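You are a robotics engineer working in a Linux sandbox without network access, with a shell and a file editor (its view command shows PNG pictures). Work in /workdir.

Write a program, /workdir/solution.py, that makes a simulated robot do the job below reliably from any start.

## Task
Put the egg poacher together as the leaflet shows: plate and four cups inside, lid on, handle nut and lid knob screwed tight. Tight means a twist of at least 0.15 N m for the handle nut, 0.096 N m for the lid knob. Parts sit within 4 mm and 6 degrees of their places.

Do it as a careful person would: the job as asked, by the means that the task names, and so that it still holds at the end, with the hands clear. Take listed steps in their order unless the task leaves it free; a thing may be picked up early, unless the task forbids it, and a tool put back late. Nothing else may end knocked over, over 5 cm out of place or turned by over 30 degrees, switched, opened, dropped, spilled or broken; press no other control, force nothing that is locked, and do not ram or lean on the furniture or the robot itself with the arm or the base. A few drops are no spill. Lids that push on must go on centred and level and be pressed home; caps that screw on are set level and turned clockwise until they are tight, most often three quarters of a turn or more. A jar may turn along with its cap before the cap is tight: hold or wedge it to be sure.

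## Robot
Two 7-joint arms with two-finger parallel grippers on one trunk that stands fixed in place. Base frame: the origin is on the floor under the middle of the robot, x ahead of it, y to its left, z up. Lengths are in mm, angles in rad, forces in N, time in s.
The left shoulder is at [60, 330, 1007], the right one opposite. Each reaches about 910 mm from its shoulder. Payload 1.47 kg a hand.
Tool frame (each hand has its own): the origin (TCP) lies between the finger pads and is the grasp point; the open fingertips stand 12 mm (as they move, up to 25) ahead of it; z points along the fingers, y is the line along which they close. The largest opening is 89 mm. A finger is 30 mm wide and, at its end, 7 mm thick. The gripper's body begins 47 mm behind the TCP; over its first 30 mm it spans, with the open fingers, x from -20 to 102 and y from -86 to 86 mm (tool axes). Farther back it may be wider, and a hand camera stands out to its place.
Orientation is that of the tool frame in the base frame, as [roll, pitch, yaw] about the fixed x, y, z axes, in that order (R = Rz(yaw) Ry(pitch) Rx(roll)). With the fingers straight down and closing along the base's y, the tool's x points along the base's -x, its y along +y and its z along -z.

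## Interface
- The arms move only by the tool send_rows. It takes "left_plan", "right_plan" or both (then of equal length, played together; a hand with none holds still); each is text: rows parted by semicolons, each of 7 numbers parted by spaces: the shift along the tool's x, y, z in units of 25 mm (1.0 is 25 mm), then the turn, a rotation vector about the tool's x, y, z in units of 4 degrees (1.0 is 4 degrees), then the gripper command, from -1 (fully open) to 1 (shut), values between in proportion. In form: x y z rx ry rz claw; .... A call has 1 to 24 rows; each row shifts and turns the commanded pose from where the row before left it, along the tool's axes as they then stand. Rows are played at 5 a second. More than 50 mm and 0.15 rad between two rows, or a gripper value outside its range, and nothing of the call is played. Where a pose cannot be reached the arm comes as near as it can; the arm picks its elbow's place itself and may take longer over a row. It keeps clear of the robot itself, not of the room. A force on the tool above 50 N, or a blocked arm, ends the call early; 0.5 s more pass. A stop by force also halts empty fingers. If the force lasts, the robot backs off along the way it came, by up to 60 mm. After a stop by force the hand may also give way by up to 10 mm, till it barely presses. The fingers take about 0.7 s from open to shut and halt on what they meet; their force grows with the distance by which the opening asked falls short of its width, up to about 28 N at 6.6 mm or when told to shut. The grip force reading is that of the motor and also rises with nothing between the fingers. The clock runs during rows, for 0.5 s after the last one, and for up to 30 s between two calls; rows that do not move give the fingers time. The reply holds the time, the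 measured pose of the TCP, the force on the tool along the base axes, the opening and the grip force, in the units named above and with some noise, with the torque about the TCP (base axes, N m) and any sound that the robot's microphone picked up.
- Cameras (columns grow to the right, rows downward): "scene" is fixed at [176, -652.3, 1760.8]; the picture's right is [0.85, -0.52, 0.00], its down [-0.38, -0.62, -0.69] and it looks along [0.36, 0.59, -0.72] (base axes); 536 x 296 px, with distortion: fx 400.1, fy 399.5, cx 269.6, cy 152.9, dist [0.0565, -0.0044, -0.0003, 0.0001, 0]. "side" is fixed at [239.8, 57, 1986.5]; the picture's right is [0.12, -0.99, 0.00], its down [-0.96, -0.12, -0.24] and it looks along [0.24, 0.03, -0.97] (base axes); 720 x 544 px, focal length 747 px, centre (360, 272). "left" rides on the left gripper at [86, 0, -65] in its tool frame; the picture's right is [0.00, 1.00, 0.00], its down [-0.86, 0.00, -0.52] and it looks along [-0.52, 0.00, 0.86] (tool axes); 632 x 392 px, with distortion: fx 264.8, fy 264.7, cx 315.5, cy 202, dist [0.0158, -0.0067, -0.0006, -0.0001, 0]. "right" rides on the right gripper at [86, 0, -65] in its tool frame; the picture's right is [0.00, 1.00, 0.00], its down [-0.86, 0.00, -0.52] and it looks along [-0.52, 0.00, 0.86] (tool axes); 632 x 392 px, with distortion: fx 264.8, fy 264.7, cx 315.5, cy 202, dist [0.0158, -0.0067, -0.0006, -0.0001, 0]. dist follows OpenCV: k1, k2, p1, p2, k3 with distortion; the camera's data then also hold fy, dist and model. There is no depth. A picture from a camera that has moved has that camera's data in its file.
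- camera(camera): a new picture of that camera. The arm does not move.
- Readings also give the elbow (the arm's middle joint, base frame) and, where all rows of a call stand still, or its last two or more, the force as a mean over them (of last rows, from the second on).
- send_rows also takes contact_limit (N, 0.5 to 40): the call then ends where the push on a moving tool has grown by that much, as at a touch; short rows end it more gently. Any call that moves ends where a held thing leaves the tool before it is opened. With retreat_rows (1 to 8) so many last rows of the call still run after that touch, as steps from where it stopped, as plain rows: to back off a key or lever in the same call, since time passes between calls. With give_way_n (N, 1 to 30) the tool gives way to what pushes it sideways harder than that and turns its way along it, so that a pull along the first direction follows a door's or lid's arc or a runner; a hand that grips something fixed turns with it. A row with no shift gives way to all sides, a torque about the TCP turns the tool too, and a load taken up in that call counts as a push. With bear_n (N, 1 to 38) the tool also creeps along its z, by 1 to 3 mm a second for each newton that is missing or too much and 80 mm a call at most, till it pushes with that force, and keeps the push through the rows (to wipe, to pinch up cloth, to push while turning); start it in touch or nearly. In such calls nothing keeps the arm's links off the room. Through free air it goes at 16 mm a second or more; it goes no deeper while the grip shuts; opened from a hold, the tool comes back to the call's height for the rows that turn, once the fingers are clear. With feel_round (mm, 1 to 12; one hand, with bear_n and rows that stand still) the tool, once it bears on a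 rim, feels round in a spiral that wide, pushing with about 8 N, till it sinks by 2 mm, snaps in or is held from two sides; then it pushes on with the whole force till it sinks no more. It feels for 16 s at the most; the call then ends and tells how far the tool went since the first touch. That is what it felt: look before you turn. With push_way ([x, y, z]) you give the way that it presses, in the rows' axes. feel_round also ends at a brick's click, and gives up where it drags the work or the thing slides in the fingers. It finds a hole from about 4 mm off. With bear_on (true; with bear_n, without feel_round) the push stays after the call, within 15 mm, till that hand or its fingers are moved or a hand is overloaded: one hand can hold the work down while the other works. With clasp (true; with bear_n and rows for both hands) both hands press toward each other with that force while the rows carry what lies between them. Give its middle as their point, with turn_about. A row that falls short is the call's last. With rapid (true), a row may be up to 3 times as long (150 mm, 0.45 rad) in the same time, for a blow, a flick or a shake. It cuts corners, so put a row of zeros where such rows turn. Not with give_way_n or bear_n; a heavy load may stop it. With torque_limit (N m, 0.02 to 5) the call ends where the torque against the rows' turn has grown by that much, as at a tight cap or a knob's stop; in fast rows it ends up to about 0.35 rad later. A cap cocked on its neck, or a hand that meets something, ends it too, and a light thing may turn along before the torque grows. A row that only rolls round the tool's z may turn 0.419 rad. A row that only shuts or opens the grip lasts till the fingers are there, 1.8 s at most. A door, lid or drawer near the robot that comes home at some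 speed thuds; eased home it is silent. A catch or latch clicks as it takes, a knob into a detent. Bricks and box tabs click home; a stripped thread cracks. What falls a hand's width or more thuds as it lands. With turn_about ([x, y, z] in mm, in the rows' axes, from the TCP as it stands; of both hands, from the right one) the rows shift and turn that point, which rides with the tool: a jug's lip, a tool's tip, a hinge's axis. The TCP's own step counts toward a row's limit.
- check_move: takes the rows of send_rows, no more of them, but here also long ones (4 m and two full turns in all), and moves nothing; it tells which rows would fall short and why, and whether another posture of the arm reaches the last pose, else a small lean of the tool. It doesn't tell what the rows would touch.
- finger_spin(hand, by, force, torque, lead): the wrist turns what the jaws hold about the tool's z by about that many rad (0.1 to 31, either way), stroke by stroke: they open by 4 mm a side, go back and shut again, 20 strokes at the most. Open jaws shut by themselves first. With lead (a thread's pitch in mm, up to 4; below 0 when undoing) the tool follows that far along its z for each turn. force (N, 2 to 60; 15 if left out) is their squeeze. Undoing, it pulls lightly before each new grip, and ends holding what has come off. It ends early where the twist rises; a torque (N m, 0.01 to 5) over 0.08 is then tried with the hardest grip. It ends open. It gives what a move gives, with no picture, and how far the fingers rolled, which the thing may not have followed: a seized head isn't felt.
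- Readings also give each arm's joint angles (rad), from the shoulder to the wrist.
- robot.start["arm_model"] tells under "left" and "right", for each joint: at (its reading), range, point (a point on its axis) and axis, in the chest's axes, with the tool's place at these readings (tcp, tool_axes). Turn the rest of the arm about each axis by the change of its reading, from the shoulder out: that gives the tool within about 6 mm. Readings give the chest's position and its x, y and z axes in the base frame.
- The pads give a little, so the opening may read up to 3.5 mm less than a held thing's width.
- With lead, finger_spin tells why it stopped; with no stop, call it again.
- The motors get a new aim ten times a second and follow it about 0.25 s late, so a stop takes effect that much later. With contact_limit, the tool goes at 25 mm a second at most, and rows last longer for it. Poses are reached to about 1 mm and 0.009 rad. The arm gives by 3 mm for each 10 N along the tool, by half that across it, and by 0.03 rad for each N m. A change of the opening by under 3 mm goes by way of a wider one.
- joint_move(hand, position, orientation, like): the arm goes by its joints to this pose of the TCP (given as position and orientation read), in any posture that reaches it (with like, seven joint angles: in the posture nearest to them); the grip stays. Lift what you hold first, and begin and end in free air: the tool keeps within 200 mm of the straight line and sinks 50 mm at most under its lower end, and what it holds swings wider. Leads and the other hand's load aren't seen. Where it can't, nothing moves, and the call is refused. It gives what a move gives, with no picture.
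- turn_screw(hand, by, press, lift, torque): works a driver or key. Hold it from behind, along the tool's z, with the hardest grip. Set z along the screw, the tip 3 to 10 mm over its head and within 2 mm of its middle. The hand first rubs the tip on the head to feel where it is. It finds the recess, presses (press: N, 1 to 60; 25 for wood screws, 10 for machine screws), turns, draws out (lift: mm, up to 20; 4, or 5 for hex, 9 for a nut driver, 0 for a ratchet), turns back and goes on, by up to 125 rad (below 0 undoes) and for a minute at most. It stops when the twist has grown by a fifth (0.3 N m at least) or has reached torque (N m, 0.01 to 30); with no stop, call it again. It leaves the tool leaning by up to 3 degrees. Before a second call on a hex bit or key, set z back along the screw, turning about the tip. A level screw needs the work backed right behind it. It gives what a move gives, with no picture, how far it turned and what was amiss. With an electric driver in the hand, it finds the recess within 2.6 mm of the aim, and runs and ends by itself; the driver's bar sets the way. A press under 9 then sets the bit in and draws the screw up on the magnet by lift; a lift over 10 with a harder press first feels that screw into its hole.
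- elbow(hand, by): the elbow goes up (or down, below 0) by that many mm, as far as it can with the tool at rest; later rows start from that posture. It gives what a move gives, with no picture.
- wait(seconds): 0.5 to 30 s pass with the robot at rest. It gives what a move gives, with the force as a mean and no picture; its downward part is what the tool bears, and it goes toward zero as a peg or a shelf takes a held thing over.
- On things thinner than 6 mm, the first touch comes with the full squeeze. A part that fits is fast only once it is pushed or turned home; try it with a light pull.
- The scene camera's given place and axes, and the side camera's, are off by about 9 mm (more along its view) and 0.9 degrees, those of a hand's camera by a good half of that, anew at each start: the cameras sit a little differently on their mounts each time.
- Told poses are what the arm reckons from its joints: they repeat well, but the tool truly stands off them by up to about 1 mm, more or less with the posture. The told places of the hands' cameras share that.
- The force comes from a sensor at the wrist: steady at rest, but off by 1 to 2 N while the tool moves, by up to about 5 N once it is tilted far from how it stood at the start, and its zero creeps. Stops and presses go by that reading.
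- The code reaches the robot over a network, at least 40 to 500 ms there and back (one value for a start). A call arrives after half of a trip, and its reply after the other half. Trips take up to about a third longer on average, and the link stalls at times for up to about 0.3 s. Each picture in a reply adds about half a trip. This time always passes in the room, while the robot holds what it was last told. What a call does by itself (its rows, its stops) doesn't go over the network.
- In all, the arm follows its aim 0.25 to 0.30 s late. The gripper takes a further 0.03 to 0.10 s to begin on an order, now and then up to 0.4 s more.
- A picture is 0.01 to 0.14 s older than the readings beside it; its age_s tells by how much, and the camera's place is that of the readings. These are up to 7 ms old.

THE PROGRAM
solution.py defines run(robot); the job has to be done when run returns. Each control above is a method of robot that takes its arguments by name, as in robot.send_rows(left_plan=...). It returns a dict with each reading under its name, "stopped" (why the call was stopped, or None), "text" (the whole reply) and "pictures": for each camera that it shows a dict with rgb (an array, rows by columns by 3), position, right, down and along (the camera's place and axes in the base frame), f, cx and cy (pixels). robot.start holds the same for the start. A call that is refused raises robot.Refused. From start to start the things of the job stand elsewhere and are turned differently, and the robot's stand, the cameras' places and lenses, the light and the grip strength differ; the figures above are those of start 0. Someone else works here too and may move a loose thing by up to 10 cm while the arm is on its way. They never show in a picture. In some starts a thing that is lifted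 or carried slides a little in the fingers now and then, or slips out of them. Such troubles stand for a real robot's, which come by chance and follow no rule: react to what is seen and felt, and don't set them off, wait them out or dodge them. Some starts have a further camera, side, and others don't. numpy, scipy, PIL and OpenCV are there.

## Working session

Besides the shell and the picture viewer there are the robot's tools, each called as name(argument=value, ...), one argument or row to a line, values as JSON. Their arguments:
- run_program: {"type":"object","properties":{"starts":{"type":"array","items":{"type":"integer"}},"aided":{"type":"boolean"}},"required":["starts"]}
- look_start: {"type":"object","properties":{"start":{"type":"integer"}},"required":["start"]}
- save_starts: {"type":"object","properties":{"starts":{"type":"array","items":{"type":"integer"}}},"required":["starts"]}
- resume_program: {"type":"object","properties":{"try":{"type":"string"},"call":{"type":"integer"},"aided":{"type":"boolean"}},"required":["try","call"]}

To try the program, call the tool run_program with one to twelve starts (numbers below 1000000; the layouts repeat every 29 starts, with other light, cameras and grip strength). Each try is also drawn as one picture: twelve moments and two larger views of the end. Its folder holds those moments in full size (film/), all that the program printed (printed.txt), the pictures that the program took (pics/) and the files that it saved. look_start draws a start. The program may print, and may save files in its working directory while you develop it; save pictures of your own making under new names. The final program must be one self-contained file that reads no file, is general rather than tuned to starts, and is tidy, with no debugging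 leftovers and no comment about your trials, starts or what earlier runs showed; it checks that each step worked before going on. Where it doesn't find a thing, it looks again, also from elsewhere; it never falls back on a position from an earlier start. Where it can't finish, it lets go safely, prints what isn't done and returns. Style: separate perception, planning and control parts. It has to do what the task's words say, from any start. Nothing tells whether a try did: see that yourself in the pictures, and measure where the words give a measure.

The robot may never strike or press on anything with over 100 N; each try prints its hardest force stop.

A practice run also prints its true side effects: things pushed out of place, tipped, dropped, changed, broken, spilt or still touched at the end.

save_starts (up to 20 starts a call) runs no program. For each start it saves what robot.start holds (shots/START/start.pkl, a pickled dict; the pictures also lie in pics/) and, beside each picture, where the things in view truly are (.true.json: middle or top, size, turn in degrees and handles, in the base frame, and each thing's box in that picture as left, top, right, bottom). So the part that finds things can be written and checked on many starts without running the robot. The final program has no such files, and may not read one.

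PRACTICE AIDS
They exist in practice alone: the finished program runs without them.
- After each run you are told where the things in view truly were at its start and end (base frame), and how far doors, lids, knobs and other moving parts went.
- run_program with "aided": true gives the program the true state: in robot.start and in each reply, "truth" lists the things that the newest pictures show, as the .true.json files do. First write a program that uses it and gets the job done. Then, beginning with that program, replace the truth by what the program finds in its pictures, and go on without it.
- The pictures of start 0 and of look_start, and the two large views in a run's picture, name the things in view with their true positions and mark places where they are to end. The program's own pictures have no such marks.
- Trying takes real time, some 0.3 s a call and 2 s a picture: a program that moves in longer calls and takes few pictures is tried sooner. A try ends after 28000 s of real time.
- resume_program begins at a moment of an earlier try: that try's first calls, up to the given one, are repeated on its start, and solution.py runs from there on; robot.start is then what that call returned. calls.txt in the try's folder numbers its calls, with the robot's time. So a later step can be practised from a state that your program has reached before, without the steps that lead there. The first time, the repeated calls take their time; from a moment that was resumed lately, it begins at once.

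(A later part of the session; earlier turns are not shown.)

```bash
cd /workdir; ls; ls dev dev/parts dev/exp; wc -l dev/parts/*.py
```

```text
dev
pics
runs
shots
solution.py
start0
dev:
build.py
cal0.pkl
cal5.pkl
cam.py
common.py
edge0.py
exp
fit_cup.pkl
fit_handle.pkl
fit_knob.pkl
fit_lid.pkl
fit_nut.pkl
fit_pan.pkl
fit_plate.pkl
layouts.py
lib.py
mont.py
parts
parts_old
t_cal.py
t_col.py
t_det.py
t_fing.py
t_hand.py
t_leaf.py
t_ov.py
t_rz.py
t_shape.py
t_small.py

dev/exp:
e1.py
e2.py
e3.py
e4.py
e5.py
e6.py
util.py

dev/parts:
00_head.py
04_solids.py
05_models.py
06_hand.py
10_view.py
11_fit.py
12_find.py
15_scene.py
20_kin.py
30_control.py
  117 dev/parts/00_head.py
  143 dev/parts/04_solids.py
   59 dev/parts/05_models.py
   41 dev/parts/06_hand.py
  195 dev/parts/10_view.py
  112 dev/parts/11_fit.py
   81 dev/parts/12_find.py
   62 dev/parts/15_scene.py
   57 dev/parts/20_kin.py
  100 dev/parts/30_control.py
  967 total
```

```bash
cd /workdir/dev; cat parts/00_head.py parts/04_solids.py parts/05_models.py parts/06_hand.py
```

```text
"""Assembles the egg poacher as its leaflet shows, with two arms and their hand cameras."""
import copy
import itertools
from dataclasses import dataclass
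from functools import cached_property

import cv2
import numpy as np
from scipy.spatial.transform import Rotation

# ======================================================================================
# Geometry (mm and rad, base frame unless stated)
# ======================================================================================

X, Y, Z = np.eye(3)
DEG = np.pi / 180
SIDES = ("left", "right")


def norm(v):
    return np.linalg.norm(v, axis=-1)


def unit(v):
    v = np.asarray(v, float)
    return v / np.maximum(norm(v), 1e-12)[..., None]


def wrap(angle, period=2 * np.pi):
    return (angle + period / 2) % period - period / 2


def azimuth(v):
    return np.arctan2(v[..., 1], v[..., 0])


def towards(angle):
    """Level unit vector(s) with that azimuth."""
    return np.stack([np.cos(angle), np.sin(angle), np.zeros_like(angle, float)], -1)


def level_distance(a, b):
    return norm((a - b)[..., :2])


def full_circle(count):
    return np.arange(count) * 2 * np.pi / count


def rotation(vector):
    return cv2.Rodrigues(np.asarray(vector, float))[0]


def rotvec(matrix):
    return Rotation.from_matrix(matrix).as_rotvec()


def swing(a, b):
    """Rotation vector of the shortest turn from direction a to direction b."""
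    axis = np.cross(a, b)
    if norm(axis) < 1e-9 and a @ b < 0:
        return unit(np.cross(a, X if abs(a[0]) < 0.9 else Y)) * np.pi
    return unit(axis) * np.arctan2(norm(axis), a @ b)


class Pose:
    """A rigid frame: origin p and axes in the columns of R."""

    def __init__(self, p=(0, 0, 0), R=np.eye(3)):
        self.p, self.R = np.array(p, float), np.array(R, float)

    @classmethod
    def upright(cls, p, yaw=0.0):
        return cls(p, rotation(Z * yaw))

    def __matmul__(self, other):
        if isinstance(other, Pose):
            return Pose(self.p + self.R @ other.p, self.R @ other.R)
        return self.p + np.asarray(other, float) @ self.R.T

    def inverse(self):
        return Pose(-self.p @ self.R, self.R.T)

    def shifted(self, shift):
        return Pose(self.p + shift, self.R)

    def at_height(self, z):
        return Pose([self.p[0], self.p[1], z], self.R)

    def turned(self, vector, about=None):
        about = self.p if about is None else about
        turn = rotation(vector)
        return Pose(about + turn @ (self.p - about), turn @ self.R)

    def angle_to(self, other):
        return norm(rotvec(self.R.T @ other.R))

    x = property(lambda self: self.R[:, 0])
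    y = property(lambda self: self.R[:, 1])
    z = property(lambda self: self.R[:, 2])
    yaw = property(lambda self: azimuth(self.x))
    tilt = property(lambda self: np.arccos(np.clip(self.R[2, 2], -1, 1)))


def tool_axes(heading, lean=(0, 0, 0)):
    """Fingers down with the camera on the side of `heading`, then leant by a rotation vector."""
    return rotation(lean) @ rotation(Z * heading) @ np.diag([1.0, -1.0, -1.0])


def heading_and_lean(axes):
    lean = swing(-Z, axes[:, 2])
    return azimuth(rotation(-lean) @ axes[:, 0]), lean


def lean_towards(direction, angle):
    """The lean that makes the fingers point that much along a level direction."""
    return unit(np.cross(-Z, direction)) * angle
# ======================================================================================
# Shapes of the parts and of the hand
# ======================================================================================

class Round:
    """A solid turned about its z from a profile of (radius, z) points that runs anticlockwise."""

    CELL = 0.25

    def __init__(self, *profile, frame=Pose()):
        self.profile, self.frame = np.array(profile, float), frame
        self.normals = unit(np.roll(self.profile, -1, 0) - self.profile)[:, ::-1] * [1, -1]
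        self.low = np.array([0, self.profile[:, 1].min() - 1])
        cells = np.int32(np.round((self.profile - self.low) / self.CELL))
        self.section = cv2.fillPoly(np.zeros(cells.max(0)[::-1] + 3, np.uint8), [cells], 1)

    def _radius(self, points):
        return np.hypot(points[..., 0], points[..., 1])

    def _ring(self, radius, spacing):
        """Points round the axis, and the outward direction at each."""
        outward = towards(full_circle(max(12, int(2 * np.pi * radius / spacing))))
        return radius * outward, outward

    def _flanks(self, start, normal, eye):
        """Directions from the axis (per unit of radius) in which a band of the surface shows an edge."""
        cosine = (normal @ start - normal[1] * eye[2]) / (normal[0] * np.hypot(*eye[:2]) + 1e-9)
        return towards(azimuth(eye) + np.arccos(cosine) * np.array([1, -1])) if abs(cosine) < 1 else []

    def moved(self, motion):
        twin = copy.copy(self)
        twin.frame = motion @ self.frame
        return twin

    def contains(self, points):
        local = self.frame.inverse() @ points
        rows = np.clip((local[..., 2] - self.low[1]) / self.CELL + 0.5, 0, self.section.shape[0] - 1)
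        columns = np.minimum(self._radius(local) / self.CELL + 0.5, self.section.shape[1] - 1)
        return self.section[rows.astype(int), columns.astype(int)] > 0

    def edges(self, eye, spacing):
        """Points and tangents of the creases and outlines that face the eye."""
        eye, points, tangents = self.frame.inverse() @ eye, [], []
        for start, end, before, after in zip(self.profile, np.roll(self.profile, -1, 0),
                                             np.roll(self.normals, 1, 0), self.normals):
            if start[0] > 0:
                ring, outward = self._ring(start[0], spacing)
                ring = ring + start[1] * Z
                first, second = (((n[0] * outward + n[1] * Z) * (eye - ring)).sum(1) > 0 for n in (before, after))
                shown = first | second if before @ after < 0.8 else first ^ second
                points.append(ring[shown])
                tangents.append(outward[shown] @ [Y, -X, Z])
            count = max(1, round(norm(end - start) / spacing))
            for direction in self._flanks(start, after, eye) if start[1] != end[1] and start[0] + end[0] else []:
                a, b = start[0] * direction + start[1] * Z, end[0] * direction + end[1] * Z
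                points.append(a + np.outer((np.arange(count) + 0.5) / count, b - a))
                tangents.append(np.tile(unit(b - a), (count, 1)))
        return self.frame @ np.vstack(points), np.vstack(tangents) @ self.frame.R.T

    def surface(self, spacing):
        stations = [np.linspace(a, b, int(norm(b - a) / spacing) + 1, endpoint=False)
                    for a, b in zip(self.profile, np.roll(self.profile, -1, 0))]
        return self.frame @ np.vstack([self._ring(r, spacing)[0] + z * Z for r, z in np.vstack(stations) if r > 0])


class Square(Round):
    """The same with a rectangular section: the radius is its half length, times `aspect` its half width."""

    def __init__(self, *profile, frame=Pose(), aspect=1.0):
        super().__init__(*profile, frame=frame)
        self.corners = np.array([(1, -aspect, 0), (1, aspect, 0), (-1, aspect, 0), (-1, -aspect, 0)])

    def _radius(self, points):
        return np.maximum(abs(points[..., 0]), abs(points[..., 1]) / self.corners[1, 1])

    def _ring(self, radius, spacing):
        sides = []
        for a, b in zip(radius * self.corners, radius * np.roll(self.corners, -1, 0)):
            count = max(2, round(norm(b - a) / spacing))
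            sides.append(a + np.outer((np.arange(count) + 0.5) / count, b - a))
        return np.vstack(sides), np.repeat([X, Y, -X, -Y], [len(side) for side in sides], 0)

    def _flanks(self, start, normal, eye):
        return self.corners


def block(x, half_width, z):
    """A box over the spans x and z, centred on y = 0."""
    half = (x[1] - x[0]) / 2
    return Square((0, z[0]), (half, z[0]), (half, z[1]), (0, z[1]),
                  frame=Pose((x[0] + half, 0, 0)), aspect=half_width / half)


def hole_rim(radius, centre):
    return Round((radius, -0.01), (radius + 0.01, 0), (radius, 0.01), frame=Pose(centre))


class Shape:
    """A union of solids; its edges are sampled every `spacing` mm."""

    def __init__(self, spacing, *solids):
        self.spacing, self.solids = spacing, solids
        self.surface = np.vstack([solid.surface(1.7 * spacing) for solid in solids])
        self.box = np.array([self.surface.min(0), self.surface.max(0)])
        self.middle, self.span = self.box.mean(0), norm(self.box[1] - self.box[0])

    def contains(self, points):
        return np.any([solid.contains(points) for solid in self.solids], 0)

    def edges(self, eye):
        """Points and tangents of the edges that are in plain sight of the eye (own frame)."""
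        points, tangents = (np.vstack(v) for v in zip(*(s.edges(eye, self.spacing) for s in self.solids)))
        sight = points[:, None] + np.geomspace(1.2, self.span, 32)[:, None] * unit(eye - points)[:, None]
        free = ~self.contains(sight).any(1)
        return points[free], tangents[free]


@dataclass
class Hold:
    """A place to pinch a part: its middle, its width, and how far past the middle the fingertips go."""

    centre: tuple
    width: float
    depth: float
    sides: int = 24
    for_fitting: bool = True


class Part(Shape):
    """A piece of the poacher, in a frame whose z is up once it is fitted.

    `body` is round about `axis`, and the `features` on it repeat every `period`. Seen from above,
    its plainest outline lies at the height `outline` and it has the `colour` that this measure
    picks out. `tilts` lists how it may lie: (degrees from upright, in how many directions).
    """

    def __init__(self, name, spacing, body, *features, outline, tilts, holds=(), colour=None,
                 axis=Z, period=2 * np.pi):
        super().__init__(spacing, body, *features)
        self.body = Shape(spacing, body)
        self.features = Shape(spacing, *features) if features else None
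        self.name, self.outline, self.tilts, self.holds = name, outline, tilts, holds
        self.colour, self.axis, self.period = colour, axis, period
def warmth(rgb):
    """Above 0.2 on wood, below 0 on the blue board."""
    return (rgb[..., 0] - rgb[..., 2]) / (rgb[..., 0] + rgb[..., 2] + 10)


def tint(rgb):
    """About zero on both the counter and the board, above zero on yellow, below it on red-brown."""
    unclipped = np.clip((252 - rgb[..., 0]) / 12, 0, 1)
    return unclipped * (np.log(rgb + 6) @ np.float32([-1.7, 2.7, -1.0]))


def yellowness(rgb):
    return np.clip(tint(rgb) / 0.6, 0, 1)


def brownness(rgb):
    return np.clip(1 - abs(tint(rgb) + 0.4) / 0.4, 0, 1)


def blackness(rgb):
    return np.clip(1 - abs(warmth(rgb)) / 0.4, 0, 1) * np.clip(1.3 - rgb.mean(-1) / 130, 0, 1)


USUAL_BOARD_HEIGHT, BOARD_THICKNESS, BOARD_BEVEL = 750.0, 10.0, 1.6
BOARD_HALF = np.array([150.0, 420.0])
BOARD_RIBS = Shape(2, *[block((-114, -76), 5, (0, 12)).moved(Pose(y * Y)) for y in (-215, -345)])
LEAFLET = Shape(8, block((0, 300), 210, (-2, 0)).moved(Pose(R=rotation(-60 * DEG * Y))))

PAN_STUD = 128 * X
PLATE_HOLES = [Pose.upright(49 * towards(angle), angle) for angle in full_circle(4) + 45 * DEG]

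PAN = Part("pan", 3,
           Round((0, 0), (83, 0), (83, 46), (90, 46), (90.4, 75), (86.2, 75), (86.2, 49.5), (80, 49.5), (80, 4), (0, 4)),
           block((90, 141), 11.2, (58, 62)), block((122, 134), 6, (62, 74.6)),
           Round((0, 74.6), (3, 74.6), (3, 92), (0, 92), frame=Pose(PAN_STUD)),
           outline=75, tilts=[(0, 1)])
HANDLE = Part("handle", 2,
              Round((0, 38), (8.3, 38), (11.7, 46), (11.7, 160), (7.8, 168), (0, 168),
                    frame=Pose(R=rotation(90 * DEG * Y))),
              Square((7.75, -7.5), (12.9, -7.5), (12.9, 7.5), (6.15, 7.5), (6.15, -5.5)), block((12.9, 38), 7.8, (-4.2, 4.2)),
              outline=0, tilts=[(0, 2)], colour=brownness, axis=X,
              holds=[Hold((0, 0, 0), 26, 6, sides=2), Hold((95, 0, 0), 23.4, 8, for_fitting=False),
                     Hold((135, 0, 0), 23.4, 8, for_fitting=False)])
NUT = Part("handle nut", 1.5, Round((2.75, 0), (7.5, 0), (7.5, 5), (11.2, 6), (11.2, 14.8), (2.75, 14.8)),
           outline=13, tilts=[(0, 1), (58, 20), (180, 1)], colour=yellowness,
           holds=[Hold((0, 0, 10.5), 22.4, 5.5), Hold((0, 0, 2), 15, 2.5, for_fitting=False)])
PLATE = Part("plate", 3.5, Round((0, 0), (85, 0), (85, 2), (6.8, 2), (6.4, 22.5), (0, 22.5)),
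             *[hole_rim(25.7, hole.p + 2 * Z) for hole in PLATE_HOLES],
             outline=2, tilts=[(0, 1), (4.5, 8)], period=np.pi / 2, holds=[Hold((0, 0, 14), 14, 9)])
CUP = Part("cup", 2.5, Round((0, 0), (17.5, 0), (23.5, 25.5), (29.5, 25.5), (29.5, 28.4), (22.2, 28.4), (15.5, 2), (0, 2)),
           block((24.3, 27.5), 8.5, (28.4, 46)),
           outline=26, tilts=[(0, 1), (20, 12), (69, 30), (162, 12)], colour=yellowness,
           holds=[Hold((0, 0, 27), 57.6, 4), Hold((0, 0, 8), 39, 5, for_fitting=False)])
LID = Part("lid", 3, Round((0, 0), (83, 0), (83, 7), (91, 7), (91, 9.7), (80, 10.2), (80, 9.2), (11, 25), (10.7, 39.3),
                           (3, 39.3), (3, 52), (0, 52)),
           outline=9, tilts=[(0, 1), (4.5, 8)], holds=[Hold((0, 0, 34), 22, 6)])
KNOB = Part("lid knob", 2, Round((0, 12), (3.2, 12), (3.2, 0), (11, 0), (11, 14), (18.9, 17), (18.9, 25.5), (10, 29.3), (0, 30)),
            outline=23, tilts=[(0, 1), (65, 24), (180, 1)], colour=blackness,
            holds=[Hold((0, 0, 21.5), 37.4, 7.5), Hold((0, 0, 5), 22, 5, for_fitting=False)])
CAMERA_ON_TOOL = Pose((86, 0, -65), rotation(-31.14 * DEG * Y) @ rotation(90 * DEG * Z))
FINGER_OFFSET = np.array([0, 0.4, 0])
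OPEN_FINGER_EDGES = np.array([[(-14.8, 44.45, 5), (-14.8, 44.45, -16)], [(10, 44.45, 11), (-10, 44.45, 11)],
                              [(16, 51.05, 7), (16, 51.05, -3)], [(14, 50, 11.7), (14, 47, 11.7)]])


def tip_reach(opening):
    """How far the fingertips stand ahead of the TCP; they swing on 55 mm links."""
    return np.sqrt(55.0 ** 2 - (opening / 2 - 8.1) ** 2) - 29.5


def finger_outlines(opening):
    """Corner points (tool frame) of convex pieces that cover the fingers in a hand camera's picture."""
    tip, pieces = tip_reach(opening), []
    for sign in (1, -1):
        for stations in (((0, 0, 8), (34, 0, 13)), ((32, -1, 13), (38, -4, 25), (60, -22, 30))):
            pieces.append(np.array([(x, sign * (opening / 2 + y), tip - back)
                                    for back, *span in stations for y in span for x in (-16, 16)]))
    return pieces


def hand_boxes(width, opening):
    """Boxes (tool frame) round all that the hand sweeps as it comes in at that opening and shuts to that width."""
    tip, half = tip_reach(width), opening / 2
    fingers = [[(-15, width / 2, -50), (15, half + 7, tip)], [(-17, width / 2, -50), (17, half + 16, tip - 8)]]
    mirrored = [[(low[0], -high[1], low[2]), (high[0], -low[1], high[2])] for low, high in fingers]
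    behind = [[(back, -wide, end), (front, wide, start)] for back, front, wide, start, end in (
        (-17, 17, half + 28, tip - 43, -80), (-10, 10, half + 42, tip - 54, -90), (-10, 10, 54 + 0.72 * half, tip - 61, -100),
        (-26, 36, 53, -46, -150), (-59, 0, 20, -77, -120), (36, 110, 15, -62, -125), (-42, 42, 52, -100, -280))]
    return np.array(fingers + mirrored + behind, float)


def box_points(boxes, per_edge=2):
    """A lattice of points through each box; just the corners by default."""
    shares = np.array(list(itertools.product(np.linspace(0, 1, per_edge), repeat=3)))
    return (boxes[:, :1] + shares * (boxes[:, 1:] - boxes[:, :1])).reshape(-1, 3)


def any_within(points, boxes, margin):
    points = points[((points > boxes[:, 0].min(0) - margin) & (points < boxes[:, 1].max(0) + margin)).all(1)]
    return ((points[:, None] > boxes[:, 0] - margin) & (points[:, None] < boxes[:, 1] + margin)).all(2).any()
```

```bash
cd /workdir/dev; cat parts/10_view.py parts/11_fit.py
```

```text
# ======================================================================================
# Perception
# ======================================================================================

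def pose_from(change):
    return Pose(change[:3], rotation(change[3:6]))


class View:
    """A hand camera's picture with the place it was taken from."""

    def __init__(self, picture, opening, mount=np.zeros(6)):
        self.rgb = cv2.GaussianBlur(picture["rgb"].astype(np.float32), (0, 0), 0.7)
        self.focal = np.array([picture["f"], picture.get("fy", picture["f"])])
        self.centre = np.array([picture["cx"], picture["cy"]])
        self.distortion = np.array(picture.get("dist", np.zeros(5)), float)
        axes = np.array([picture["right"], picture["down"], picture["along"]]).T
        self.told = Pose(picture["position"], Rotation.from_matrix(axes).as_matrix())
        self.tool, self.opening = self.told @ CAMERA_ON_TOOL.inverse(), opening
        self._fields = {}
        self.remount(mount)

    def remount(self, mount):
        """Applies the camera's measured offset from its told place."""
        self.camera = self.told @ pose_from(mount)
        self.clear = np.ones(self.rgb.shape[:2], np.uint8)
        for corners in finger_outlines(self.opening):
            cv2.fillConvexPoly(self.clear, cv2.convexHull(np.int32(self.project(self.tool @ corners))), 0)
        self.clear = cv2.erode(self.clear, np.ones((7, 7), np.uint8), borderValue=0)

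    def project(self, points, camera=None):
        camera = camera or self.camera
        local = (points - camera.p) @ camera.R
        x, y = np.moveaxis(np.clip(local[..., :2] / np.maximum(local[..., 2:], 1), -1.6, 1.6), -1, 0)
        k1, k2, p1, p2, k3 = self.distortion
        r2 = x * x + y * y
        gain = 1 + r2 * (k1 + r2 * (k2 + r2 * k3))
        return self.centre + self.focal * np.stack([x * gain + 2 * p1 * x * y + p2 * (r2 + 2 * x * x),
                                                    y * gain + 2 * p2 * x * y + p1 * (r2 + 2 * y * y)], -1)

    def sample(self, image, pixels):
        """Values at pixel positions; zero outside the picture."""
        grid = np.float32(pixels).reshape(len(pixels), -1, 2)
        return cv2.remap(image, grid, None, cv2.INTER_LINEAR).reshape(pixels.shape[:-1] + image.shape[2:])

    def shows(self, pixels):
        return self.sample(self.clear, pixels) > 0

    def across(self, points, tangents):
        """The pixels of edge points, and the picture's unit normals to the edge there."""
        pixels = self.project(points)
        along = unit(self.project(points + 0.5 * tangents) - pixels)
        return pixels, along[..., ::-1] * [1, -1]

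    def profiles(self, pixels, normals, offsets):
        """Colours along the normals, averaged over three pixels of the edge."""
        line = pixels[:, None] + offsets[:, None] * normals[:, None]
        along = normals[:, None, ::-1] * [-1, 1]
        return sum(self.sample(self.rgb, line + k * along) for k in (-1, 0, 1)) / 3

    def edge_field(self, blur):
        if blur not in self._fields:
            self._fields[blur] = widened(self.edge_field(0), blur) if blur else thin_edges(self.rgb)
        return self._fields[blur]


def thin_edges(rgb):
    """Edges of any contrast, as vectors of twice their normal's angle."""
    root = np.sqrt(rgb + 10)
    du, dv = (cv2.Sobel(root, -1, *order) / 8 for order in ((1, 0), (0, 1)))
    uu, vv, uv = ((a * b).sum(2) for a, b in ((du, du), (dv, dv), (du, dv)))
    power = uu + vv
    crest = power / (cv2.dilate(power, np.ones((3, 3))) + 1e-9)
    weight = crest / (power + 0.01 + 4 * np.median(np.append(power[power > 0], 0)))
    return np.float32(np.dstack([(uu - vv) * weight, 2 * uv * weight]))


def widened(field, blur):
    return cv2.GaussianBlur(field, (0, 0), blur) * np.float32(np.hypot(1, blur))


def doubled(normals):
    return np.float32(np.stack([normals[:, 0] ** 2 - normals[:, 1] ** 2, 2 * normals.prod(1)], -1))


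def refined_peaks(values, index):
    """The sub-sample place of each row's peak at that index."""
    rows, index = np.arange(len(values)), np.clip(index, 1, values.shape[1] - 2)
    before, at, after = (values[rows, index + k] for k in (-1, 0, 1))
    return index + np.clip(0.5 * (after - before) / np.maximum(2 * at - before - after, 1e-6), -1, 1)


class Grid:
    """A level raster; its rows run along x."""

    def __init__(self, low, high, step):
        self.xy = np.stack(np.meshgrid(*(np.arange(a, b + 1e-6, step) for a, b in zip(low[:2], high[:2])), indexing="ij"), -1)

    def points(self, z=0.0):
        return np.dstack([self.xy, np.broadcast_to(z, self.xy.shape[:2])])

    def average(self, views, measure, z):
        """The mean over the views of a measure of what they show at that height (channels last)."""
        total, count = 0.0, 0.3
        for view in views:
            pixels = view.project(self.points(z))
            shown = view.shows(pixels)[..., None]
            total, count = total + shown * np.atleast_3d(measure(view.sample(view.rgb, pixels))), count + shown
        return np.float32(total / count)


def correlate(image, template):
    return sum(cv2.filter2D(image[..., k].copy(), -1, np.float32(layer), borderType=cv2.BORDER_CONSTANT)
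               for k, layer in enumerate(np.moveaxis(np.atleast_3d(template), 2, 0)))


def find_board(views):
    """Rough pose of the board's top: the place where blue fills its outline and wood borders it."""
    grid, window = Grid((200, -900), (1150, 900), 6), Grid((-510, -510), (510, 510), 6).points()
    blue = grid.average(views, lambda rgb: 1.0 * (warmth(rgb) < -0.03) - (warmth(rgb) > 0.2), USUAL_BOARD_HEIGHT)
    best = (-np.inf, None)
    for yaw in np.arange(-90, 90, 2) * DEG:
        outside = (abs(window @ rotation(Z * yaw))[..., :2] - BOARD_HALF).max(-1)
        fits = correlate(blue, np.sign(-outside) * (abs(outside) < 36))
        if fits.max() > best[0]:
            best = (fits.max(), Pose.upright(grid.points(USUAL_BOARD_HEIGHT).reshape(-1, 3)[fits.argmax()], yaw))
    return best[1]


def board_edges(view, board, reach):
    """Points of the board's top edge (its own frame), with the pixel and normal of the step to wood."""
    points, outward = [], []
    for axis, sign in itertools.product((0, 1), (1, -1)):
        run = np.arange(20 - BOARD_HALF[1 - axis], BOARD_HALF[1 - axis] - 20, 5)
        points += [sign * BOARD_HALF[axis] * np.eye(3)[axis] + np.outer(run, np.eye(3)[1 - axis])]
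        outward += [np.tile(sign * np.eye(3)[axis], (len(run), 1))]
    points, outward = np.vstack(points), np.vstack(outward) @ board.R.T
    pixels, normals = view.across(board @ points, np.cross(outward, Z))
    offsets = np.arange(-reach - 4, reach + 4.1, 0.5)
    colours = view.profiles(pixels, normals, offsets)
    blueness = colours[..., 2] - 0.45 * colours[..., 0]
    step = blueness[:, 7:-9] - blueness[:, 9:-7]
    index, rows = step.argmax(1), np.arange(len(step))
    found = pixels + (0.5 * refined_peaks(step, index) - reach)[:, None] * normals
    good = (view.shows(found) & (warmth(colours[rows, index]) < 0) & (warmth(colours[rows, index + 16]) > 0.2)
            & (((view.camera.p - board @ points) * outward).sum(1) < 0))
    return points[good], found[good], normals[good]


def finger_edges(view, reach):
    """Points of the open fingers' outline (tool frame), with the pixel and normal of the edge seen."""
    lines = np.array([line * [1, sign, 1] + FINGER_OFFSET for line in OPEN_FINGER_EDGES for sign in (1, -1)])
    points = np.linspace(lines[:, 0], lines[:, 1], 8).reshape(-1, 3)
    tangents = np.tile(unit(lines[:, 1] - lines[:, 0]), (8, 1))
    pixels, normals = view.across(view.tool @ points, tangents @ view.tool.R.T)
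    colours = view.profiles(pixels, normals, np.arange(-reach - 0.5, reach + 0.6, 0.5))
    step = norm(colours[:, 2:] - colours[:, :-2])
    found = pixels + (0.5 * refined_peaks(step, step.argmax(1)) - reach)[:, None] * normals
    good = (step.max(1) > 12) & (pixels[:, 1] < len(view.rgb) - reach - 3)
    return points[good], found[good], normals[good]


def calibrate(views, board):
    """One camera's offset on its mount, the board's pose and the pixel misses that remain.

    The views differ in heading only, which ties the camera to the tool's axis; the open
    fingers tie it along that axis.
    """
    spread = np.array([6, 6, 6, 0.01, 0.01, 0.01, 30, 30, 30, 0.003, 0.003, 0.05])
    guess = np.zeros(12)
    for board_reach, finger_reach in ((24, 0), (10, 0), (5, 30), (4, 10), (3, 3)):
        on_board = [board_edges(view, board @ pose_from(guess[6:]), board_reach) for view in views]
        on_fingers = [finger_edges(view, finger_reach) for view in views if finger_reach]

        def misses(x):
            frames = [board @ pose_from(x[6:])] * len(views) + [view.tool for view in views]
            return np.concatenate([
                ((view.project(frame @ points, view.told @ pose_from(x)) - found) * normals).sum(1)
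                for view, frame, (points, found, normals) in zip(2 * views, frames, on_board + on_fingers)])

        guess = robust_solution(misses, guess, spread, max(board_reach, finger_reach) / 8)
        for view in views:
            view.remount(guess[:6])
    return guess[:6], (board @ pose_from(guess[6:])).shifted(BOARD_BEVEL * Z), misses(guess)


def robust_solution(misses, guess, spread, scale, rounds=4):
    """Gauss-Newton on pixel misses with outliers played down, and a prior of that spread about zero."""
    for _ in range(rounds):
        miss = misses(guess)
        slopes = np.array([misses(guess + 1e-3 * d) - miss for d in np.diag(spread)]) / 1e-3
        weighted = slopes / (1 + (miss / scale) ** 2)
        guess = guess - spread * np.linalg.solve(weighted @ slopes.T + np.eye(len(guess)),
                                                 weighted @ miss + guess / spread)
    return guess
CHANCE_MATCH = 0.12


def edge_scores(view, points, tangents, shifts, blur):
    """How well edge points lie on the picture's edges, for each set of pixel shifts; 1 at best."""
    pixels, normals = view.across(points, tangents)
    return np.einsum("hnk,nk->hn", view.sample(view.edge_field(blur), np.float32(pixels) + shifts), doubled(normals))


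def visible_edges(views, shape, pose):
    """For each view that shows some of the shape's edges: the view, their points and their tangents."""
    for view in views:
        points, tangents = shape.edges(pose.inverse() @ view.camera.p)
        shown = view.shows(view.project(pose @ points)) if len(points) else []
        if sum(shown) > 3:
            yield view, pose @ points[shown], tangents[shown] @ pose.R.T


def match(views, shape, pose, blur=0):
    """The share of the shape's edge points that the views show at that pose, and how many there are."""
    scores = [edge_scores(*seen, np.zeros((1, 1, 2)), blur)[0] for seen in visible_edges(views, shape, pose)]
    count = sum(len(s) for s in scores) + 10
    return sum(s.sum() for s in scores) / count, count


def nearest_edges(view, points, tangents, reach):
    """Which edge points have an edge of the picture near them, with its pixel and normal."""
    pixels, normals = view.across(points, tangents)
    offsets = np.arange(-reach - 0.5, reach + 0.6, 0.5)
    colours = view.profiles(pixels, normals, offsets)
    step = norm(colours[:, 2:] - colours[:, :-2])
    peaks = np.zeros_like(step)
    peaks[:, 1:-1] = step[:, 1:-1] * (step[:, 1:-1] >= np.maximum(step[:, 2:], step[:, :-2]))
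    index = (np.sqrt(peaks) / (1 + (offsets[1:-1] / (0.6 * reach)) ** 2)).argmax(1)
    good = peaks[np.arange(len(index)), index] > 4
    found = pixels + (0.5 * refined_peaks(step, index) - reach)[:, None] * normals
    return points[good], found[good], normals[good]


class Fit:
    """Fits a shape to the edges in some views, starting from a guessed pose.

    `spread` tells how unsure the guess is: three shifts (mm) and three turns (degrees) along
    and about the axes of `frame`, which is by default level and at the shape's middle.
    """

    def __init__(self, views, shape, guess, spread, frame=None):
        self.views, self.shape, self.guess = views, shape, guess
        self.frame = frame or Pose(guess @ shape.middle)
        self.spread = np.maximum(spread, 0.01) * np.repeat([1, DEG], 3)
        self.change = np.zeros(6)
        self.score, self.count = 0.0, 0

    def _motion(self, change):
        return self.frame @ pose_from(change) @ self.frame.inverse()

    @property
    def pose(self):
        return self._motion(self.change) @ self.guess

    @property
    def evidence(self):
        """How many more edge points are matched than by chance."""
        return (self.score - CHANCE_MATCH) * self.count

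    def _take_best(self, steps, blur):
        """Makes the best of these changes, and gives them all, ranked."""
        total, self.count = np.zeros(len(steps)), 10
        undo = self._motion(self.change).inverse()
        nudges = [self._motion(self.change + 1e-3 * d) @ undo for d in np.eye(6)]
        for view, points, tangents in visible_edges(self.views, self.shape, self.pose):
            slopes = np.array([view.project(nudge @ points) for nudge in nudges]) - view.project(points)
            shifts = np.tensordot(np.float32(steps), np.float32(slopes / 1e-3), 1)
            total += edge_scores(view, points, tangents, shifts, blur).sum(1)
            self.count += len(points)
        order = np.argsort(0.002 * (((self.change + steps) / self.spread) ** 2).sum(1) - total / self.count)
        self.change, self.score = self.change + steps[order[0]], total[order[0]] / self.count
        return steps[order]

    def scan(self, axes=(0, 1), blur=1, count=25):
        """Tries a lattice of changes in those components, out to twice their spread."""
        steps = np.zeros((count ** len(axes), 6))
        steps[:, axes] = list(itertools.product(np.linspace(-2, 2, count), repeat=len(axes)))
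        self._take_best(steps * self.spread, blur)
        return self

    def search(self, blurs=(2, 1, 1, 0), tries=400):
        """Tries random changes, ever closer round the best ones and on ever sharper edges."""
        random, factor = np.random.default_rng(0), np.diag(self.spread)
        for blur in blurs:
            steps = random.standard_normal((tries, 6)) @ factor.T
            steps[0] = 0
            best = self._take_best(steps, blur)[:tries // 16]
            best = (best - best[0]) / self.spread
            factor = self.spread[:, None] * np.linalg.cholesky(0.6 * best.T @ best / len(best) + 1e-3 * np.eye(6))
        return self

    def polish(self, reaches=(2.5, 2.0)):
        """Draws the shape onto the nearest edges, to a fraction of a pixel."""
        for reach in reaches:
            undo = self._motion(self.change).inverse()
            seen = [(view, *nearest_edges(view, points, tangents, reach))
                    for view, points, tangents in visible_edges(self.views, self.shape, self.pose)]

            def misses(change):
                motion = self._motion(change) @ undo
                return np.concatenate([np.zeros(0)] + [((view.project(motion @ points) - found) * normals).sum(1)
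                                                       for view, points, found, normals in seen]) / 2

            self.change = robust_solution(misses, self.change, self.spread, reach / 8, rounds=3)
        self.score, self.count = match(self.views, self.shape, self.pose)
        return self
```

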